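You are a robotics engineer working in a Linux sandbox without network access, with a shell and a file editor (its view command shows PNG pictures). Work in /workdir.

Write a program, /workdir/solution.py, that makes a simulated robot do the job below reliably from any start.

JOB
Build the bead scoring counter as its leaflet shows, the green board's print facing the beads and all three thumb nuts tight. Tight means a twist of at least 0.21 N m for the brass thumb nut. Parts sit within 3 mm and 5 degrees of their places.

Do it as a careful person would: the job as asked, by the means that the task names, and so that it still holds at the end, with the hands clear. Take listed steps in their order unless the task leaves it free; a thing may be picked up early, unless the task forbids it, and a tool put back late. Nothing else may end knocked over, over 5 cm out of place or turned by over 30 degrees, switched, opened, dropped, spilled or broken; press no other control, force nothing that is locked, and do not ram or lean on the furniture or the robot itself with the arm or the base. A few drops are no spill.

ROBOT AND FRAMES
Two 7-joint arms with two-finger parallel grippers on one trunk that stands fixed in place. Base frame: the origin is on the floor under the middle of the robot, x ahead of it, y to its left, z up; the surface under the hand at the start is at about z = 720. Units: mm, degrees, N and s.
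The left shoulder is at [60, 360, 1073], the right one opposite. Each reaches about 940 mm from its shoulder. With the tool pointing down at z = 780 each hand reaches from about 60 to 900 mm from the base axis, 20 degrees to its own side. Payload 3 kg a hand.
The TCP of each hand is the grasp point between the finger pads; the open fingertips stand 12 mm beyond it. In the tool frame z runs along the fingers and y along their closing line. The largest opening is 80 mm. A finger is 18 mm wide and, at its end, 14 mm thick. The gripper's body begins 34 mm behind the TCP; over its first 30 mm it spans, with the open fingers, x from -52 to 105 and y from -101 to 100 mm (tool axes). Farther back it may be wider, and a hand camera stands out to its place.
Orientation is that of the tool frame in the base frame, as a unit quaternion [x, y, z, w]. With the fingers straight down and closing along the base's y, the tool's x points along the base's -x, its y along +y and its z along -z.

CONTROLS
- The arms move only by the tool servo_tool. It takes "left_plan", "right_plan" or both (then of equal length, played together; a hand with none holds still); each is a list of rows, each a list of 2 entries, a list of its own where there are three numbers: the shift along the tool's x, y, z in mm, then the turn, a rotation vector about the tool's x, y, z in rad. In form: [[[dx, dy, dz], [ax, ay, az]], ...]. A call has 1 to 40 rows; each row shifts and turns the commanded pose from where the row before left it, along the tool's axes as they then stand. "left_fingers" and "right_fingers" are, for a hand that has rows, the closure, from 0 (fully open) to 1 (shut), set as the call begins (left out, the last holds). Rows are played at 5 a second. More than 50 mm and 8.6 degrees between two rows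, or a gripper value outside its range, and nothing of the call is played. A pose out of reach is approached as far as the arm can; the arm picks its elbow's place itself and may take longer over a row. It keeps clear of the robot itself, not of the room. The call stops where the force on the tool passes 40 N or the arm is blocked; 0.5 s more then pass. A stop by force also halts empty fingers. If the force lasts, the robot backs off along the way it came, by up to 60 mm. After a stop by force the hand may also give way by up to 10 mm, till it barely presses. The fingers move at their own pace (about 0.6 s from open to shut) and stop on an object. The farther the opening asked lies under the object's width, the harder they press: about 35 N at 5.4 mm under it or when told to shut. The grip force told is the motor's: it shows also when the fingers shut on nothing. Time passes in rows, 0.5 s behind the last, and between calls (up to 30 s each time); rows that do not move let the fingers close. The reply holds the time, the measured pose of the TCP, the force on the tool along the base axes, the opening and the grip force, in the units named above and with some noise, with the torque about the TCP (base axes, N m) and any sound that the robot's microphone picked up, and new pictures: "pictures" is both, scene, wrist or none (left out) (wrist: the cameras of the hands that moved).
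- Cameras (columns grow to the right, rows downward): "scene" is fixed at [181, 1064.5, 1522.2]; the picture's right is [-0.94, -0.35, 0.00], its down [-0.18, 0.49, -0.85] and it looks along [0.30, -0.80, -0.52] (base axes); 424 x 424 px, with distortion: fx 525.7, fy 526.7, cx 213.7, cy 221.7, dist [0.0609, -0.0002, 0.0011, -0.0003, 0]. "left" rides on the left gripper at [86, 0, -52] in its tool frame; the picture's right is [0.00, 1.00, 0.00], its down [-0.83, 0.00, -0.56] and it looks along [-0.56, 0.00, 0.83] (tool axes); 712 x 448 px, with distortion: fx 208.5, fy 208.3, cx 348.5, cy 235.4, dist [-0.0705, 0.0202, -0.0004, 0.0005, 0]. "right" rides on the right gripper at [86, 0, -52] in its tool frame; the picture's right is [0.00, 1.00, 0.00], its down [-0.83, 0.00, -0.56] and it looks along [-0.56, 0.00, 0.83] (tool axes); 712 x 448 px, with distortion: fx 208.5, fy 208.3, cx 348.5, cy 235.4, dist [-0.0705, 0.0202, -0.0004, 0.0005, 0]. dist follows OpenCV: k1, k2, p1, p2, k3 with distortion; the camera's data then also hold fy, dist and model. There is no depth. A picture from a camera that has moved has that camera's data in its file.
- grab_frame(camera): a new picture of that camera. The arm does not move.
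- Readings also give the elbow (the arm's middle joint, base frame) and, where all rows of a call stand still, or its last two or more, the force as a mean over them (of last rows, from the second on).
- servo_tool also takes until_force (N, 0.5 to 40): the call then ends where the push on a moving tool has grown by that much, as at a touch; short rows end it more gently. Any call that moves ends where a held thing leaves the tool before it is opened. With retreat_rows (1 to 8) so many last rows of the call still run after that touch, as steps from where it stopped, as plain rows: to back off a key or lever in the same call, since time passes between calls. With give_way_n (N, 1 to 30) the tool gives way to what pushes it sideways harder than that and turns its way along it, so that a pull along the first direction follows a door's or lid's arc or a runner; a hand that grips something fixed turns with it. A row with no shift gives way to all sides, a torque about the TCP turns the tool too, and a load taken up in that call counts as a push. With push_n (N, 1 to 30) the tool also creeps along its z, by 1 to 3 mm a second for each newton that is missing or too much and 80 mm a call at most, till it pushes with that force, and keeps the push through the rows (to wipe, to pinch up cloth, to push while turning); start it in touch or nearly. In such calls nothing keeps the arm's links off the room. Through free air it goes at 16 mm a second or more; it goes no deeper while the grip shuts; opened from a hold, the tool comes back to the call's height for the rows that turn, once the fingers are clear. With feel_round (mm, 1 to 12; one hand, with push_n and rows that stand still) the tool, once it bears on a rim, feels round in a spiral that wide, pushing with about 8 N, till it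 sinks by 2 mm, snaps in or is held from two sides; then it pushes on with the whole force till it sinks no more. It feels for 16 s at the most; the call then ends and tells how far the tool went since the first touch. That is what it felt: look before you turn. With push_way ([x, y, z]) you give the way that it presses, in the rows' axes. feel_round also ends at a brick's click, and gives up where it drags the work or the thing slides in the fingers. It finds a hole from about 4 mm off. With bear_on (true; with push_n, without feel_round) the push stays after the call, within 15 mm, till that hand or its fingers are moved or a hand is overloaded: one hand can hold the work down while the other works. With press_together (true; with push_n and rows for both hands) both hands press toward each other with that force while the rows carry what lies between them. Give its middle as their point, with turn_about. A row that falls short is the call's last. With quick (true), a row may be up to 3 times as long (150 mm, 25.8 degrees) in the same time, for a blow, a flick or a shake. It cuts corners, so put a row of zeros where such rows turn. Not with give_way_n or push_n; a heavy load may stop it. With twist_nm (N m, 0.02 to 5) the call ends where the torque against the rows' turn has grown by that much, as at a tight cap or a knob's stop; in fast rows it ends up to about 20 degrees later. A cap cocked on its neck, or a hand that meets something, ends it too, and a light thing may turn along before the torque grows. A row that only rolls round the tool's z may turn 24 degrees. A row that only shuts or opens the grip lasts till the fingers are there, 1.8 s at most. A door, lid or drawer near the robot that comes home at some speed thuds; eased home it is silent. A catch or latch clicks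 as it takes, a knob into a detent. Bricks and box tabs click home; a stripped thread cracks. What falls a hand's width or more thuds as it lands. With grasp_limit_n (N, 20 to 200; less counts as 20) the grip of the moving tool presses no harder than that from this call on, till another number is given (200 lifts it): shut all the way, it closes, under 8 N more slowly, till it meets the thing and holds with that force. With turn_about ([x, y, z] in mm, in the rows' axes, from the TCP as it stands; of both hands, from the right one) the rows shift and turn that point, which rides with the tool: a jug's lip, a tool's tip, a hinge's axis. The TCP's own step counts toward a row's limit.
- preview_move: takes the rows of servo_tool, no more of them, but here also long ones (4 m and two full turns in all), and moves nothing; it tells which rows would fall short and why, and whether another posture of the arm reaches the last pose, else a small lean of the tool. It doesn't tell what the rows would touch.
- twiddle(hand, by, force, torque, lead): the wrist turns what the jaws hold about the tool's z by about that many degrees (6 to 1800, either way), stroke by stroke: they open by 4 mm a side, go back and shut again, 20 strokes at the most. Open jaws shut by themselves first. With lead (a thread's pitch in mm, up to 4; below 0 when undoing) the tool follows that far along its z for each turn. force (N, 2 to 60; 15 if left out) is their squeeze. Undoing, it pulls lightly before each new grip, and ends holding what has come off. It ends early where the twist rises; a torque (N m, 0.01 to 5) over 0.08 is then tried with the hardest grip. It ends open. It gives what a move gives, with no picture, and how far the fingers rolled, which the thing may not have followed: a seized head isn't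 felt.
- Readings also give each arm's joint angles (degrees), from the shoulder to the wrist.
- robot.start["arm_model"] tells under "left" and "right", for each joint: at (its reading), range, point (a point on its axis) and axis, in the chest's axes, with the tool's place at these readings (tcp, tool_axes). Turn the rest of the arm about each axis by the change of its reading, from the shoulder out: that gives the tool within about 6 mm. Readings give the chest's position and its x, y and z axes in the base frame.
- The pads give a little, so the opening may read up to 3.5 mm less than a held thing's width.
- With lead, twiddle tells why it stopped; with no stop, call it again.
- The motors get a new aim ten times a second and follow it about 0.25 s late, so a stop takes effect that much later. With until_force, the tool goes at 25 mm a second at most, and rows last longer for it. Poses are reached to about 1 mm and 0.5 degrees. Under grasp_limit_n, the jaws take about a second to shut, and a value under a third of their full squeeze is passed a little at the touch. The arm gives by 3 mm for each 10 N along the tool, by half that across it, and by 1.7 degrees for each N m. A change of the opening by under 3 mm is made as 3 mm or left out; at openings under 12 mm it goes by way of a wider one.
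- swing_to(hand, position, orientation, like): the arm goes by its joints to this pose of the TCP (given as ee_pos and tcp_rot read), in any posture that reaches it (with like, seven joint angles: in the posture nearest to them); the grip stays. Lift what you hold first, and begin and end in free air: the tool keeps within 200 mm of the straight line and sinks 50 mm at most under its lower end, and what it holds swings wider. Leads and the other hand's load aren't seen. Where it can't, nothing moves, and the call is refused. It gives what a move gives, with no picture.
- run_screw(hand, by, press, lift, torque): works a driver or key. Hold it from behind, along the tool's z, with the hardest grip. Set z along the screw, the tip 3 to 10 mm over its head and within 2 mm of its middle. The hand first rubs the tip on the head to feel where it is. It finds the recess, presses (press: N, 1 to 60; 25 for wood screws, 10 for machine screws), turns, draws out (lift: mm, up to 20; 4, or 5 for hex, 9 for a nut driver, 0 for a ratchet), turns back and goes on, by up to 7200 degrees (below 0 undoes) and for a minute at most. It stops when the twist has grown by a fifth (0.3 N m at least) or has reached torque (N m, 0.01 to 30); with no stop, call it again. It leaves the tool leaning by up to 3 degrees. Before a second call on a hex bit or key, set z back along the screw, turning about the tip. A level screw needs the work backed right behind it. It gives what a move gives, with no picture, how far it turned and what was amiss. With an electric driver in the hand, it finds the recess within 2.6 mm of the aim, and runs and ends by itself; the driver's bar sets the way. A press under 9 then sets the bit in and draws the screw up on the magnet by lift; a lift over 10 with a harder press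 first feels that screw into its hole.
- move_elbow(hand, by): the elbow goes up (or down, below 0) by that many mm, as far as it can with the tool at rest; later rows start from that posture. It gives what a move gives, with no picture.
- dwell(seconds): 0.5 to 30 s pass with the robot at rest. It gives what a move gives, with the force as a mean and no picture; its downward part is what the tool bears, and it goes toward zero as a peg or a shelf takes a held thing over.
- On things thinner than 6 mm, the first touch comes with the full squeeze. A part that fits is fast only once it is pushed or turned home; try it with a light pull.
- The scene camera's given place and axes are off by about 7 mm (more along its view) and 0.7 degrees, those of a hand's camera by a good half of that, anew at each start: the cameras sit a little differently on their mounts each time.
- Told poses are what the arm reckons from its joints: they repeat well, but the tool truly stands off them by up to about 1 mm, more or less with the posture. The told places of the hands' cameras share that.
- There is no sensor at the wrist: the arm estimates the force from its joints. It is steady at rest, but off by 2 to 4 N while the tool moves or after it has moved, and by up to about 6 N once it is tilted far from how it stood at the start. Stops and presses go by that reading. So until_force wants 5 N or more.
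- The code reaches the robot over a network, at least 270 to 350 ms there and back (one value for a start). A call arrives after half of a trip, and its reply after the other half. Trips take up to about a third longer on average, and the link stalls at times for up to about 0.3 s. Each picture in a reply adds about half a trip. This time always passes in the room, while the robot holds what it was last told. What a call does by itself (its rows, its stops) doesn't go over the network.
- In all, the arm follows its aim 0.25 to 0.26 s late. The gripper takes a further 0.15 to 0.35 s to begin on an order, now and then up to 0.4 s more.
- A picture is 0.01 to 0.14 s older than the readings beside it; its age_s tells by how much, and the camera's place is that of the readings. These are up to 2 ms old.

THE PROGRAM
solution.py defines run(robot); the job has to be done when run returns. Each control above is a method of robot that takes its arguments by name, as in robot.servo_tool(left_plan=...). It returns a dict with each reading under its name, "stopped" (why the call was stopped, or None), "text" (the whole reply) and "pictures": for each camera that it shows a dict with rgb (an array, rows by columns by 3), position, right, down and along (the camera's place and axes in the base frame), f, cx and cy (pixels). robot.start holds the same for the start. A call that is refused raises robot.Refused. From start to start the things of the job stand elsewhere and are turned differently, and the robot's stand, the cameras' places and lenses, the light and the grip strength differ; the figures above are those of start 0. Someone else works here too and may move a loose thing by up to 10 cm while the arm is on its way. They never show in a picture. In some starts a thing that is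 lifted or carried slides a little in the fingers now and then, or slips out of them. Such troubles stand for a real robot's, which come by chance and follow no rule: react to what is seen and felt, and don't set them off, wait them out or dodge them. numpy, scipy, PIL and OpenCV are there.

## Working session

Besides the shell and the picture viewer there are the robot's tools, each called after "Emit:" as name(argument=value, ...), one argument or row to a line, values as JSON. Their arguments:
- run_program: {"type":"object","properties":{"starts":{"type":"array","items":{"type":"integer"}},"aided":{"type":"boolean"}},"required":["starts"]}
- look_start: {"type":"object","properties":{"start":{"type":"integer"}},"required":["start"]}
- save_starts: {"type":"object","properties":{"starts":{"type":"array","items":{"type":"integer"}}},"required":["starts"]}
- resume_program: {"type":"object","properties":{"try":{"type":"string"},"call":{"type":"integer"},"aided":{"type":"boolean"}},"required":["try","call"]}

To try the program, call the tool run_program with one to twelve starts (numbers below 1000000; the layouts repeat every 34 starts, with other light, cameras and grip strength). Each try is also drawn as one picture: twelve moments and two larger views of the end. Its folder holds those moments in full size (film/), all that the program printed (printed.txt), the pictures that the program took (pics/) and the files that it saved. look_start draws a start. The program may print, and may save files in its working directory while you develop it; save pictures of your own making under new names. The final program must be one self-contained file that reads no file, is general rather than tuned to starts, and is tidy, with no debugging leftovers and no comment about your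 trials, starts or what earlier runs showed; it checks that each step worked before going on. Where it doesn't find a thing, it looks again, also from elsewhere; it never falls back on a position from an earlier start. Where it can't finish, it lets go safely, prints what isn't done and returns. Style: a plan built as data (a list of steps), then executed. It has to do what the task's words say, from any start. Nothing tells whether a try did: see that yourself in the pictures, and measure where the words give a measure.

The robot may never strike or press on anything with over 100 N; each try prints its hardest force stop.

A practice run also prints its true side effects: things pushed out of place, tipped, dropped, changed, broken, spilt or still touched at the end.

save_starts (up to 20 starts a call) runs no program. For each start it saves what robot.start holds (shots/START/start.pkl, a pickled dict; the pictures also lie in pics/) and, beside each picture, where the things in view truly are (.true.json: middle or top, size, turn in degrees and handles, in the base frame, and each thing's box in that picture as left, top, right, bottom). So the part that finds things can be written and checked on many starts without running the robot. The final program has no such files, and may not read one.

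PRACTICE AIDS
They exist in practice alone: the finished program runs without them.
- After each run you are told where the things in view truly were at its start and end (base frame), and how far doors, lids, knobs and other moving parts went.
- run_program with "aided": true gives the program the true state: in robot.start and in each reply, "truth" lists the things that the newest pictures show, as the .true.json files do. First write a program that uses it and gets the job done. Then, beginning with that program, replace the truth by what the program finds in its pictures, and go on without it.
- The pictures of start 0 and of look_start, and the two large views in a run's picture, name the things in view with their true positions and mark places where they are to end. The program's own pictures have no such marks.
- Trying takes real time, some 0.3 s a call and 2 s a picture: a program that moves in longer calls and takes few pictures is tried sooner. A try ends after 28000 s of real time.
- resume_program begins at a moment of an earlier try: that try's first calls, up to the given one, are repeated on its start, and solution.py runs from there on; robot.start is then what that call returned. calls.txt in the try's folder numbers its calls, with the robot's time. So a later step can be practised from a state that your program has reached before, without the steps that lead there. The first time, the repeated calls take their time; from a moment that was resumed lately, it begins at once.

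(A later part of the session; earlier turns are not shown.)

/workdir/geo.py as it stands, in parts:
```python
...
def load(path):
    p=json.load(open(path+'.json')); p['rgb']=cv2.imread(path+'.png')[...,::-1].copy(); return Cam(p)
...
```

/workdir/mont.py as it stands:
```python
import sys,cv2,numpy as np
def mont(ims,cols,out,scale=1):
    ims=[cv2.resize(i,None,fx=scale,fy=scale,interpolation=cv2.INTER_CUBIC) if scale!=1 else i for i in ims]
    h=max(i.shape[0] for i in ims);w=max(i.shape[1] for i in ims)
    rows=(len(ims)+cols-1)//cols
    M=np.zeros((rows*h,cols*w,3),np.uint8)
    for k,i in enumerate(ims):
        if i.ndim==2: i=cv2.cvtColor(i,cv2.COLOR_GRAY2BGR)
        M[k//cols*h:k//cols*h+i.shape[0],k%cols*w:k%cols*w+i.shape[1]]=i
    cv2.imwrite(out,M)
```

```bash
cd /workdir; ls; cat xlib.py; cat geo.py; cat e11.py
```

```text
ba0.py
e1.py
e10.py
e11.py
e2.py
e3.py
e4.py
e5.py
e6.py
e7.py
e8.py
e9.py
fk.py
geo.py
m0r.npy
mk.sh
mont.py
pics
pr.sh
runs
sh.py
shots
solution.py
start0
t1.py
v
xlib.py
import numpy as np, pickle
from scipy.spatial.transform import Rotation as Rot
np.set_printoptions(precision=2,suppress=True,linewidth=160)
def down(yaw=0,pitch=0,roll=0):
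    return (Rot.from_euler('z',yaw,degrees=True)*Rot.from_euler('y',-pitch,degrees=True)*Rot.from_euler('x',roll,degrees=True)).as_matrix()@np.diag([-1.,1,-1])
class X:
    free=True; n=0; err=np.zeros(6)
    def __init__(s,robot):
        s.robot=robot; s.r=robot.start; s.cmd={h:s.pose(h) for h in ('left','right')}
    def pose(s,h):
        return np.array(s.r[h+'_ee_pos']),Rot.from_quat(s.r[h+'_tcp_rot']).as_matrix()
    def rows(s,h,way,step=40,ang=8):
        p,R=s.cmd[h]; rows=[]
        for q,Q in way:
            q=np.array(q,float); Q=R if Q is None else Q
            w=Rot.from_matrix(R.T@Q).as_rotvec()
            n=int(max(1,np.ceil(np.linalg.norm(q-p)/step),np.ceil(np.degrees(np.linalg.norm(w))/ang)))
            d=(q-p)/n
            for i in range(n):
                rows.append([(R.T@d).tolist(),(w/n).tolist()]); R=R@Rot.from_rotvec(w/n).as_matrix()
            p=q
        s.cmd[h]=(p,R)
        return rows
    def call(s,name,h,**k):
        r=getattr(s.robot,name)(**k)
        if h+'_ee_pos' in r: s.r=r
        if h+'_ee_pos' in r:
            p,R=s.pose(h); cp,cR=s.cmd[h]; s.err=np.r_[p-cp,np.degrees(Rot.from_matrix(R@cR.T).as_rotvec())]
            if r['stopped'] or name!='servo_tool' or 'push_n' in k or 'give_way_n' in k: s.cmd[h]=(p,R)
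            elif s.free and not r["stopped"]: s.cmd[h]=(cp+.25*(p-cp),Rot.from_rotvec(.25*np.radians(s.err[3:])).as_matrix()@cR)
        s.n+=1
        s.show(name,h,r); return r
    def show(s,name,h,r):
        if h+'_ee_pos' not in r: print(name,r['text']); return
        print(s.n,name,h[0],'t',r['time_s'],r[h+'_ee_pos'],'e',np.round(s.err,1),'F',r[h+'_force'],'T',r[h+'_wrist_torque'],'gap',r[h+'_finger_gap'],r[h+'_gripper_force'],[l for l in r['text'].split('\n') if not l.startswith(('left_','right_','chest','time_s'))])
    def go(s,h,*way,step=40,ang=8,fingers=None,**k):
        k[h+'_plan']=s.rows(h,way,step,ang)
        if fingers is not None: k[h+'_fingers']=fingers
        return s.call('servo_tool',h,**k)
    def still(s,h,n=1,fingers=None,**k):
        k[h+'_plan']=[[[0,0,0],[0,0,0]]]*n
        if fingers is not None: k[h+'_fingers']=fingers
        return s.call('servo_tool',h,**k)
    def pic(s,cam):
        s.n+=1
        return s.robot.grab_frame(camera=cam)
import json,pickle,cv2,numpy as np
from mont import mont
np.set_printoptions(precision=2,suppress=True,linewidth=160)
class Cam:
    def __init__(s,p):
        s.pos=np.array(p['position'],float); s.R=np.array([p['right'],p['down'],p['along']],float).T
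        s.K=np.array([[p['f'],0,p['cx']],[0,p['fy'],p['cy']],[0,0,1.]]); s.d=np.array(p['dist'],float)
        s.rgb=p.get('rgb')
    def proj(s,P):
        P=np.asarray(P,float); q=(P-s.pos)@s.R
        x=q[...,0]/q[...,2];y=q[...,1]/q[...,2];r=x*x+y*y;k1,k2,p1,p2,k3=s.d
        g=1+r*(k1+r*(k2+r*k3))
        return np.stack([s.K[0,0]*(x*g+2*p1*x*y+p2*(r+2*x*x))+s.K[0,2],s.K[1,1]*(y*g+p1*(r+2*y*y)+2*p2*x*y)+s.K[1,2]],-1)
    def ray(s,uv):
        uv=np.asarray(uv,float)
        n=cv2.undistortPointsIter(uv.reshape(-1,1,2),s.K,s.d,None,None,(3,50,1e-9)).reshape(-1,2)
        d=np.c_[n,np.ones(len(n))]@s.R.T
        return (d/np.linalg.norm(d,axis=1,keepdims=True)).reshape(uv.shape[:-1]+(3,))
    def onz(s,uv,z):
        d=s.ray(uv); return s.pos+d*((z-s.pos[2])/d[...,2])[...,None]
    def top(s,x0,x1,y0,y1,z,res=1):
        X,Y=np.meshgrid(np.arange(x1,x0,-res),np.arange(y1,y0,-res),indexing='ij')
        P=np.stack([X,Y,np.full(X.shape,z)],-1); uv=s.proj(P).astype(np.float32)
        uv[((P-s.pos)@s.R[:,2])<1]=-9
        return cv2.remap(s.rgb,uv[...,0],uv[...,1],cv2.INTER_CUBIC)
def load(path):
    p=json.load(open(path+'.json')); p['rgb']=cv2.imread(path+'.png')[...,::-1].copy(); return Cam(p)
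def tri(cams,uvs):
    A=np.zeros((3,3));b=np.zeros(3)
    for c,uv in zip(cams,uvs):
        d=c.ray(uv);M=np.eye(3)-np.outer(d,d);A+=M;b+=M@c.pos
    P=np.linalg.solve(A,b); return P,[np.round(c.proj(P)-uv,1) for c,uv in zip(cams,uvs)]
def plane(c,o,u,v,w,h,res):
    U,V=np.meshgrid(np.arange(0,w,res),np.arange(0,h,res))
    P=np.array(o,float)+U[...,None]*np.array(u,float)+V[...,None]*np.array(v,float); uv=c.proj(P).astype(np.float32)
    return cv2.remap(c.rgb,uv[...,0],uv[...,1],cv2.INTER_CUBIC)
def gam(im,g=.6): return (255*(im/255.)**g).astype(np.uint8)
def grid(im,res,step=10,col=(0,255,255)):
    im=im.copy()
    for k in np.arange(0,im.shape[1]*res,step): cv2.line(im,(int(k/res),0),(int(k/res),12 if k%50 else 25),col)
    for k in np.arange(0,im.shape[0]*res,step): cv2.line(im,(0,int(k/res)),(12 if k%50 else 25,int(k/res)),col)
    return im
def run(robot):
    x=X(robot); x.show=lambda *a:None; log=[]
    park={h:([430,430*s,1020],down(0)) for h,s in (('left',1),('right',-1))}
    def look(h,p,R):
        r=x.go(h,(p,R),(p,R),(p,R),step=48,ang=8.4,pictures='wrist')
        log.append((h,{k:v for k,v in x.r.items() if k not in('pictures','truth')},{k:v for k,v in r['pictures'][h].items() if k!='rgb'}))
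    x.go('left',park['left'],step=48)
    for h,s in (('right',-1),('left',1)):
        look(h,[500,220*s,1020],down(0,-15))
        look(h,[730,220*s,1000],down(0,-10))
        look(h,[690,100*s,990],down(60*s,0))
        look(h,[690,100*s,990],down(-60*s,0))
        look(h,[690,100*s,990],down(-130*s,0))
        look(h,[600,0,980],down(-20*s,20))
        look(h,[540,30*s,1000],down(0,-15))
        x.go(h,park[h],step=48)
    pickle.dump(log,open('log.pkl','wb'))
```

```bash
cd /workdir; cat ba0.py; cat fk.py; cat e9.py; cat sh.py; cat mk.sh; ls runs/013_start0 runs/013_start0/pics
```

```text
from geo import *
import glob,copy,itertools
from scipy.optimize import least_squares
from scipy.spatial.transform import Rotation as Rot
def fix(c,m):
    d=copy.copy(c); d.pos=c.pos+c.R@m[:3]; d.R=c.R@Rot.from_rotvec(np.radians(m[3:6])).as_matrix(); return d
def calib(cams,z=735):
    sift=cv2.SIFT_create(contrastThreshold=0.02); F=[]
    for c in cams:
        t=c.top(300,1000,-500,400,z,1.0)
        k,d=sift.detectAndCompute(cv2.cvtColor(t,cv2.COLOR_RGB2GRAY),None)
        p=np.array([q.pt for q in k]); W=np.c_[1000-p[:,1],400-p[:,0],np.full(len(p),z)]
        F.append((c.proj(W),d,W))
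    M=[]
    for i,j in itertools.combinations(range(len(cams)),2):
        if np.linalg.norm(cams[i].pos-cams[j].pos)<30: continue
        for a,b in cv2.BFMatcher().knnMatch(F[i][1],F[j][1],k=2):
            if a.distance<.75*b.distance and np.linalg.norm(F[i][2][a.queryIdx]-F[j][2][a.trainIdx])<25:
                M.append((i,j,cams[i].ray(F[i][0][a.queryIdx])@cams[i].R,cams[j].ray(F[j][0][a.trainIdx])@cams[j].R))
    I=np.array([m[0] for m in M]);J=np.array([m[1] for m in M]);A=np.array([m[2] for m in M]);B=np.array([m[3] for m in M])
    def res(m):
        cs=[fix(c,m) for c in cams];P=np.array([c.pos for c in cs]);R=np.array([c.R for c in cs])
        a=np.einsum('nij,nj->ni',R[I],A);b=np.einsum('nij,nj->ni',R[J],B);t=P[J]-P[I];t/=np.linalg.norm(t,axis=1)[:,None]
        e=np.einsum('ni,ni->n',np.cross(a,b),t)/np.sqrt((np.cross(a,t)**2).sum(1)+(np.cross(b,t)**2).sum(1))*208
        return np.r_[e,m[:3]/10]
    s=least_squares(res,np.zeros(6),loss='cauchy',f_scale=.3)
    print(len(M),s.x,np.median(abs(s.fun)),np.sqrt(np.diag(np.linalg.inv(s.jac.T@s.jac)))*.3)
    return s.x
if __name__=='__main__':
    cams=[load(f[:-4]) for f in sorted(glob.glob('runs/003_start0/pics/*right.png'))]
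    m=calib(cams); m=calib(cams,722); np.save('m0r.npy',m)
import numpy as np,pickle
from scipy.spatial.transform import Rotation as Rot
np.set_printoptions(precision=1,suppress=True,linewidth=160)
def fk(m,q):
    R=np.eye(3);t=np.zeros(3);P=[];A=[]
    for a0,a,p,ax in zip(m['at'],q,m['point'],m['axis']):
        p=np.array(p);ax=np.array(ax)/np.linalg.norm(ax)
        P.append(R@p+t);A.append(R@ax)
        Q=Rot.from_rotvec(ax*np.radians(a-a0)).as_matrix()
        t=t+R@(p-Q@p);R=R@Q
    return np.array(P)+[0,0,1073],np.array(A),R@m['tcp']+t+[0,0,1073]
def swivel(P):
    S,E,W=P[0],P[3],P[4];u=(W-S)/np.linalg.norm(W-S);e=E-S-u*((E-S)@u);z=np.array([0,0,1.])-u*u[2]
    return np.degrees(np.arctan2(np.cross(z,e)@u,z@e))
if __name__=='__main__':
  for s in (1,7,16):
    m=pickle.load(open(f'shots/{s}/start.pkl','rb'))['arm_model']
    for h in ('left','right'): print(h,'start',m[h]['at'],round(swivel(fk(m[h],m[h]['at'])[0]),1))
    for h,r,e in pickle.load(open(f'runs/012_start{s}/log.pkl','rb'))[::2]:
        P,A,t=fk(m[h],r[h+'_joint angles']);print(h,r[h+'_ee_pos'],t-r[h+'_ee_pos'],r[h+'_joint angles'],'sw',round(swivel(P),1),e)
def rotv(ax,a): return Rot.from_rotvec(np.radians(a)*np.array(ax,float)).as_matrix()
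def run(robot):
    x=X(robot); h='right'
    x.go('left',([560,260,900],down(-60,0)),([590,200,800],down(-55,15)),fingers=0)
    x.go(h,([770.3,-232,1000],down(91.4)),([770.3,-232,920],down(91.4)),fingers=.6)
    x.go(h,([770.3,-232,884],down(91.4)),step=10);x.pic(h)
    x.still(h,fingers=1,grasp_limit_n=200);x.pic(h)
    x.go(h,([770.3,-232,920],down(91.4)),step=10)
    x.go(h,([740,-232,1000],down(91.4)),([700,12,1000],down(90.2)),([676,12,930],down(90.2)))
    # corner on the camera side (tool +x = base -y)
    c=np.array([80,0,160.])
    def pose(u,v,w,a,b):
        R=rotv([0,1,0],b)@rotv([1,0,0],a)@down(90.2)
        return np.array([674+u,11.7-80+v,740+w])-R@c,R
    x.go(h,pose(-2,8,5,3,4),step=10);x.pic(h);x.pic('left')
    x.go(h,pose(-2,8,5,3,4))
    x.free=False
    x.go(h,pose(-2,8,-1,3,4),step=1);x.pic('left')
    for u in (-1,0,1,2,3): x.go(h,pose(u,8,-1.5,3,4),step=1)
    x.pic('left');x.pic(h)
    x.go(h,pose(1,8,-3,3,0),step=1,ang=.5,until_force=8)
    x.pic('left')
    x.go(h,pose(0,-2,-3,3,0),step=1,ang=.5,until_force=8)
    x.go(h,pose(0,-2,-3,0,0),step=1,ang=.3,until_force=8)
    x.pic('left')
    x.go(h,pose(0,0,-17,0,0),step=1,ang=.3,until_force=8)
    x.pic('left');x.pic(h)
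import sys,glob
from geo import *
# usage: sh.py run cols scale crop names...
run=glob.glob(f'runs/{int(sys.argv[1]):03d}_*')[0]; cols=int(sys.argv[2]); sc=float(sys.argv[3]); crop=sys.argv[4]
ims=[]
for n in sys.argv[5:]:
    f=glob.glob(f'{run}/pics/{int(n):03d}_*.png')[0] if n.isdigit() else f'{run}/pics/{n}.png'
    im=cv2.imread(f)
    if 'scene' not in f:
        im=im[::-1,::-1]
        if crop=='c': im=im[20:260,200:520]
        if crop=='m': im=im[0:330,130:590]
    im=cv2.resize(gam(im,.75),None,fx=sc,fy=sc,interpolation=cv2.INTER_CUBIC)
    cv2.putText(im,n,(5,20),0,.7,(0,255,0),2); ims.append(im)
mont(ims,cols,'v/a.png')
#!/bin/bash
cat xlib.py $1 > solution.py
runs/013_start0:
calls.txt
film
film.png
log.pkl
pics
printed.txt
solution.py

runs/013_start0/pics:
000_left.json
000_left.png
000_right.json
000_right.png
000_scene.json
000_scene.png
002_right.json
002_right.png
003_right.json
003_right.png
005_right.json
005_right.png
006_right.json
006_right.png
008_right.json
008_right.png
009_right.json
009_right.png
011_right.json
011_right.png
014_left.json
014_left.png
015_left.json
015_left.png
016_left.json
016_left.png
018_left.json
018_left.png
019_left.json
019_left.png
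021_left.json
021_left.png
022_left.json
022_left.png
```

View /workdir/start0/pics/000_scene.png

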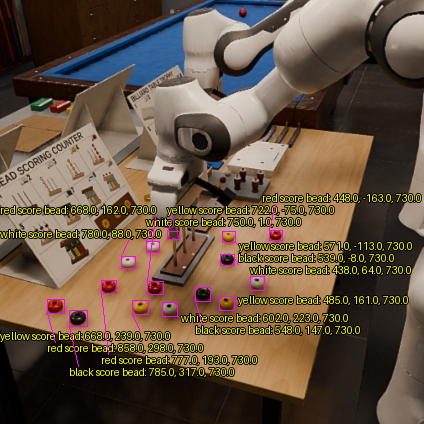

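```bash
cd /workdir; python3 - <<'E'
import glob,cv2
from geo import *
ims=[cv2.imread(f)[::-1,::-1] for f in sorted(glob.glob('runs/013_start7/pics/0*_right.png'))]
mont(ims,2,'v/a.png')
E
cat shots/7/pics/000_scene.true.json | head -c 2500
```

```text
{"time_s": 0.0, "things": [{"name": "white score bead", "centre": [505.0, 0.0, 730.0], "size": [36.0, 34.0, 20.0], "yaw": -124.0, "tilt": 0, "foot_top_z": [720.0, 740.0], "box": [169, 254, 185, 267]}, {"name": "white score bead", "centre": [615.0, -5.0, 730.0], "size": [36.0, 34.0, 20.0], "yaw": 96.0, "tilt": 0, "foot_top_z": [720.0, 740.0], "box": [215, 248, 229, 262]}, {"name": "white score bead", "centre": [490.0, 226.0, 730.0], "size": [36.0, 34.0, 20.0], "yaw": 165.0, "tilt": 0, "foot_top_z": [720.0, 740.0], "box": [151, 209, 165, 219]}, {"name": "white score bead", "centre": [722.0, 169.0, 730.0], "size": [36.0, 34.0, 20.0], "yaw": 114.0, "tilt": 0, "foot_top_z": [720.0, 740.0], "box": [234, 208, 247, 218]}, {"name": "black score bead", "centre": [761.0, 306.0, 730.0], "size": [36.0, 34.0, 20.0], "yaw": -173.0, "tilt": 0, "foot_top_z": [720.0, 740.0], "box": [234, 185, 244, 194]}, {"name": "yellow score bead", "centre": [849.0, -51.0, 730.0], "size": [36.0, 34.0, 20.0], "yaw": -104.0, "tilt": 0, "foot_top_z": [720.0, 740.0], "box": [309, 245, 324, 258]}, {"name": "yellow score bead", "centre": [543.0, -263.0, 730.0], "size": [36.0, 34.0, 20.0], "yaw": 16.0, "tilt": 0, "foot_top_z": [720.0, 740.0], "box": [211, 334, 230, 352]}, {"name": "yellow score bead", "centre": [553.0, 195.0, 730.0], "size": [36.0, 34.0, 20.0], "yaw": 64.0, "tilt": 0, "foot_top_z": [720.0, 740.0], "box": [176, 212, 188, 222]}, {"name": "yellow score bead", "centre": [781.0, 118.0, 730.0], "size": [36.0, 34.0, 20.0], "yaw": 81.0, "tilt": 0, "foot_top_z":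 [720.0, 740.0], "box": [260, 214, 273, 225]}, {"name": "black score bead", "centre": [577.0, 104.0, 730.0], "size": [36.0, 34.0, 20.0], "yaw": 138.0, "tilt": 0, "foot_top_z": [720.0, 740.0], "box": [190, 228, 203, 239]}, {"name": "red score bead", "centre": [416.0, 175.0, 730.0], "size": [36.0, 34.0, 20.0], "yaw": 3.0, "tilt": 0, "foot_top_z": [720.0, 740.0], "box": [126, 222, 140, 233]}, {"name": "red score bead", "centre": [598.0, 286.0, 730.0], "size": [36.0, 34.0, 20.0], "yaw": -122.0, "tilt": 0, "foot_top_z": [720.0, 740.0], "box": [185, 194, 196, 204]}, {"name": "red score bead", "centre": [606.0, -166.0, 730.0], "size": [36.0, 34.0, 20.0], "yaw": -172.0, "tilt": 0, "foot_top_z": [720.0, 740.0], "box": [229, 292, 246, 308]}, {"name": "red score bead", "centre": [833.0, 248.0, 730.0], "size": [36.0, 34.0, 20.0], "yaw": -58.0, "tilt": 0, "foot_top_z": [720.0, 740.0], "box": [261, 191, 273, 200]}, {"name": "black score bead", 
```

View /workdir/v/a.png

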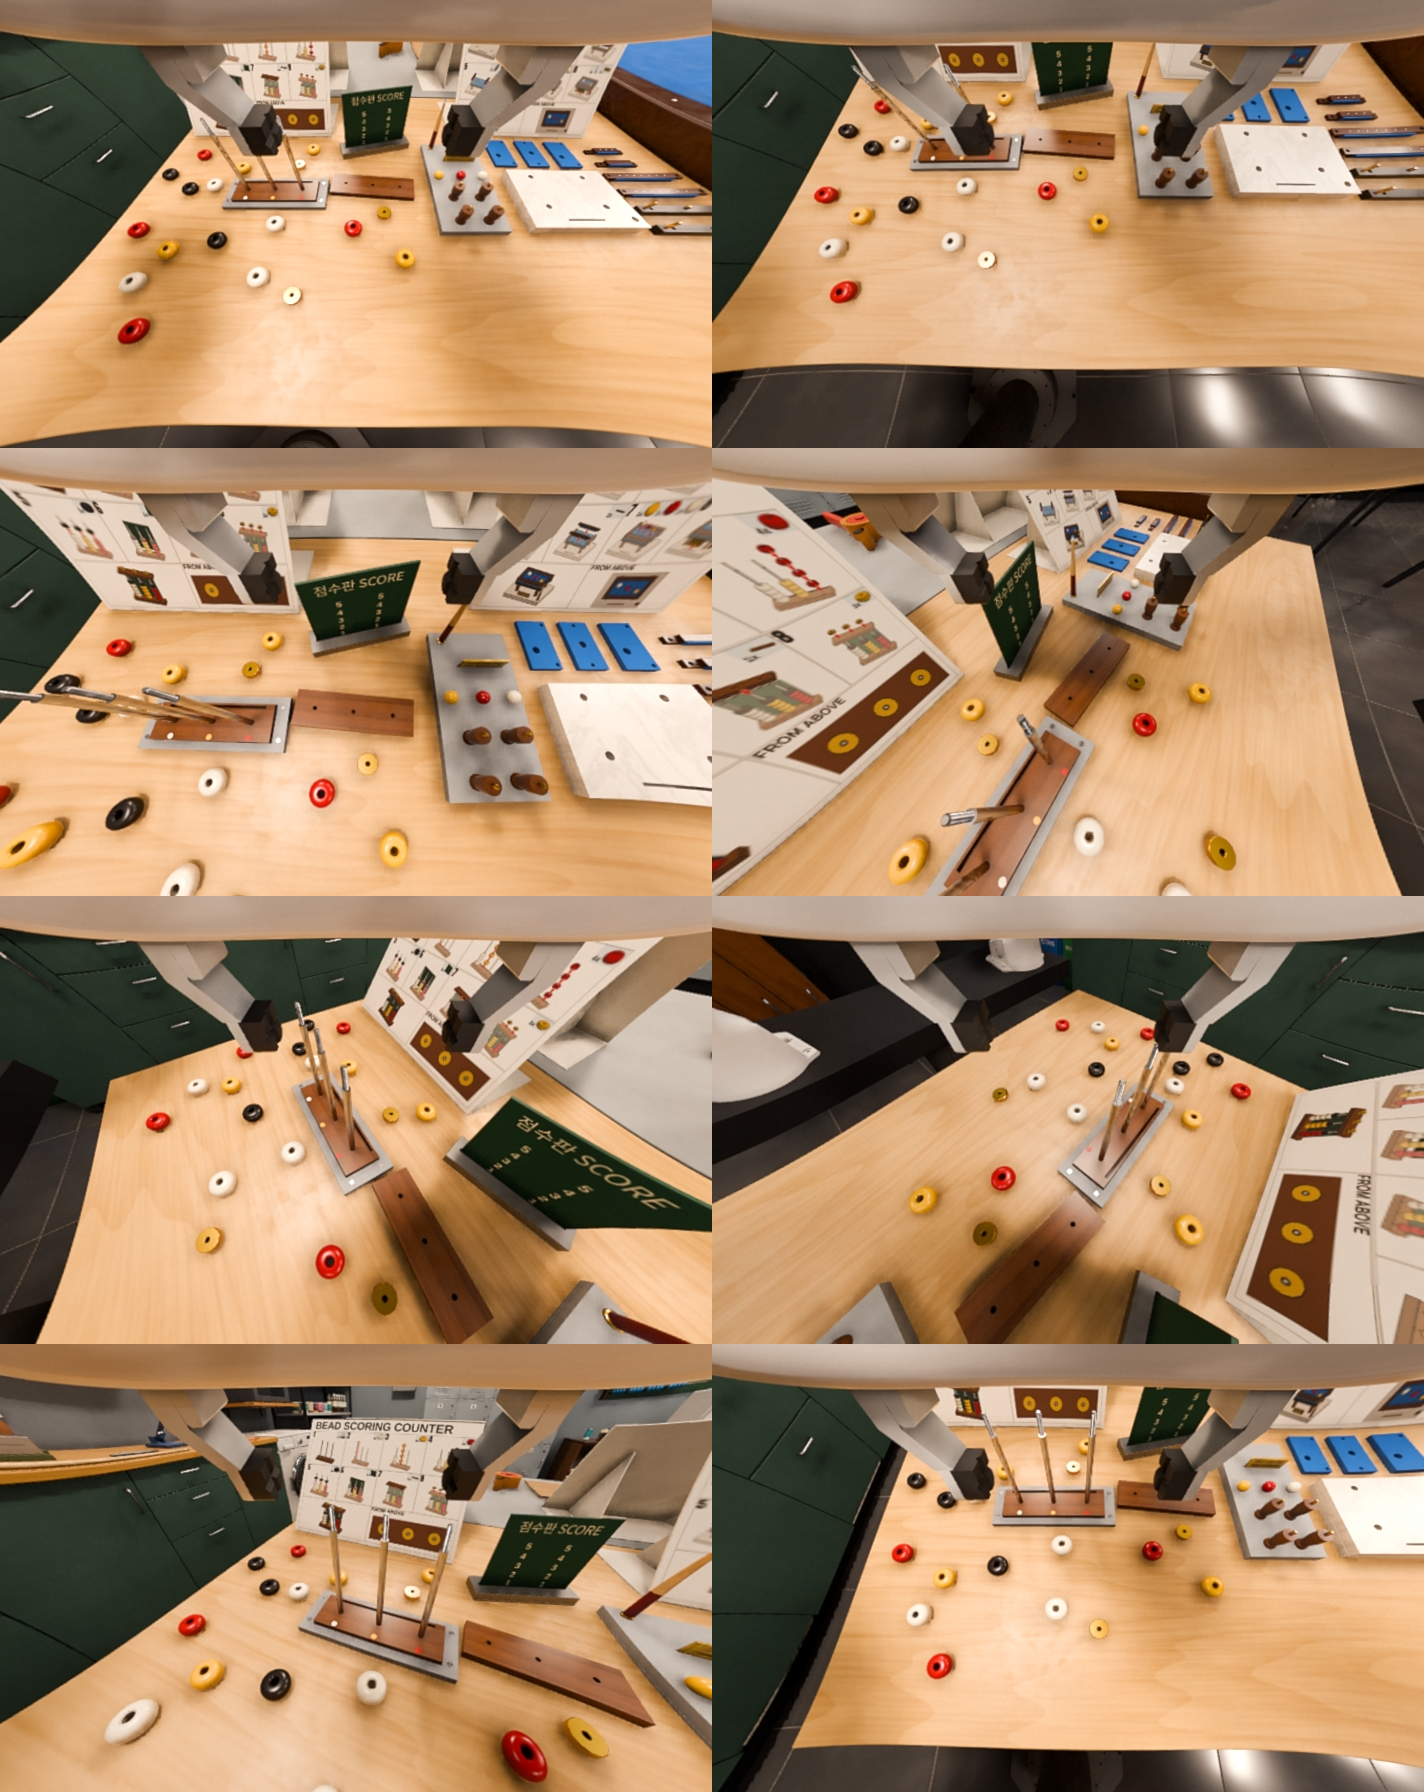

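```bash
cd /workdir; cat > data.py <<'E'
import pickle,glob,cv2,numpy as np,json
from scipy.spatial.transform import Rotation as Rot
STARTS=(0,1,2,3,5,7,8,12,13,16,19,24)
def survey(s,run=13):
    d=f'runs/{run:03d}_start{s}'
    log=pickle.load(open(d+'/log.pkl','rb'))
    fs=[f for f in sorted(glob.glob(d+'/pics/*.png')) if not f.split('/')[-1].startswith('000')]
    out=[]
    for (h,r,c),f in zip(log,fs):
        assert h in f
        c=dict(c);c['rgb']=cv2.imread(f)[...,::-1].copy()
        r=dict(r);r['pictures']={h:c}
        out.append((h,r))
    return out
def truth(s):
    T={}
    for f in glob.glob(f'shots/{s%34}/pics/*.true.json'):
        for t in json.load(open(f))['things']:
            T[(t['name'],tuple(t.get('centre',t.get('top',[0]))))]=t
    return list(T.values())
E
python3 - <<'E'
from data import *
from mont import mont
ims=[]
for s in STARTS[:6]:
    v=survey(s)
    for h in ('left','right'):
        a=np.median([r['pictures'][h]['rgb'] for g,r in v if g==h],0).astype(np.uint8)
        ims.append(cv2.resize(a[::-1,::-1,::-1][20:180,130:600],None,fx=1.6,fy=1.6,interpolation=cv2.INTER_CUBIC))
mont(ims,2,'v/a.png')
import collections
print(collections.Counter((t['name'],t.get('foot_top_z') and tuple(t['foot_top_z'])) for s in range(34) for t in truth(s)))
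E
```

```text
Counter({('white score bead', (720.0, 740.0)): 136, ('yellow score bead', (720.0, 740.0)): 136, ('red score bead', (720.0, 740.0)): 136, ('black score bead', (720.0, 740.0)): 102, ('green back board', (724.0, 883.0)): 34})
```

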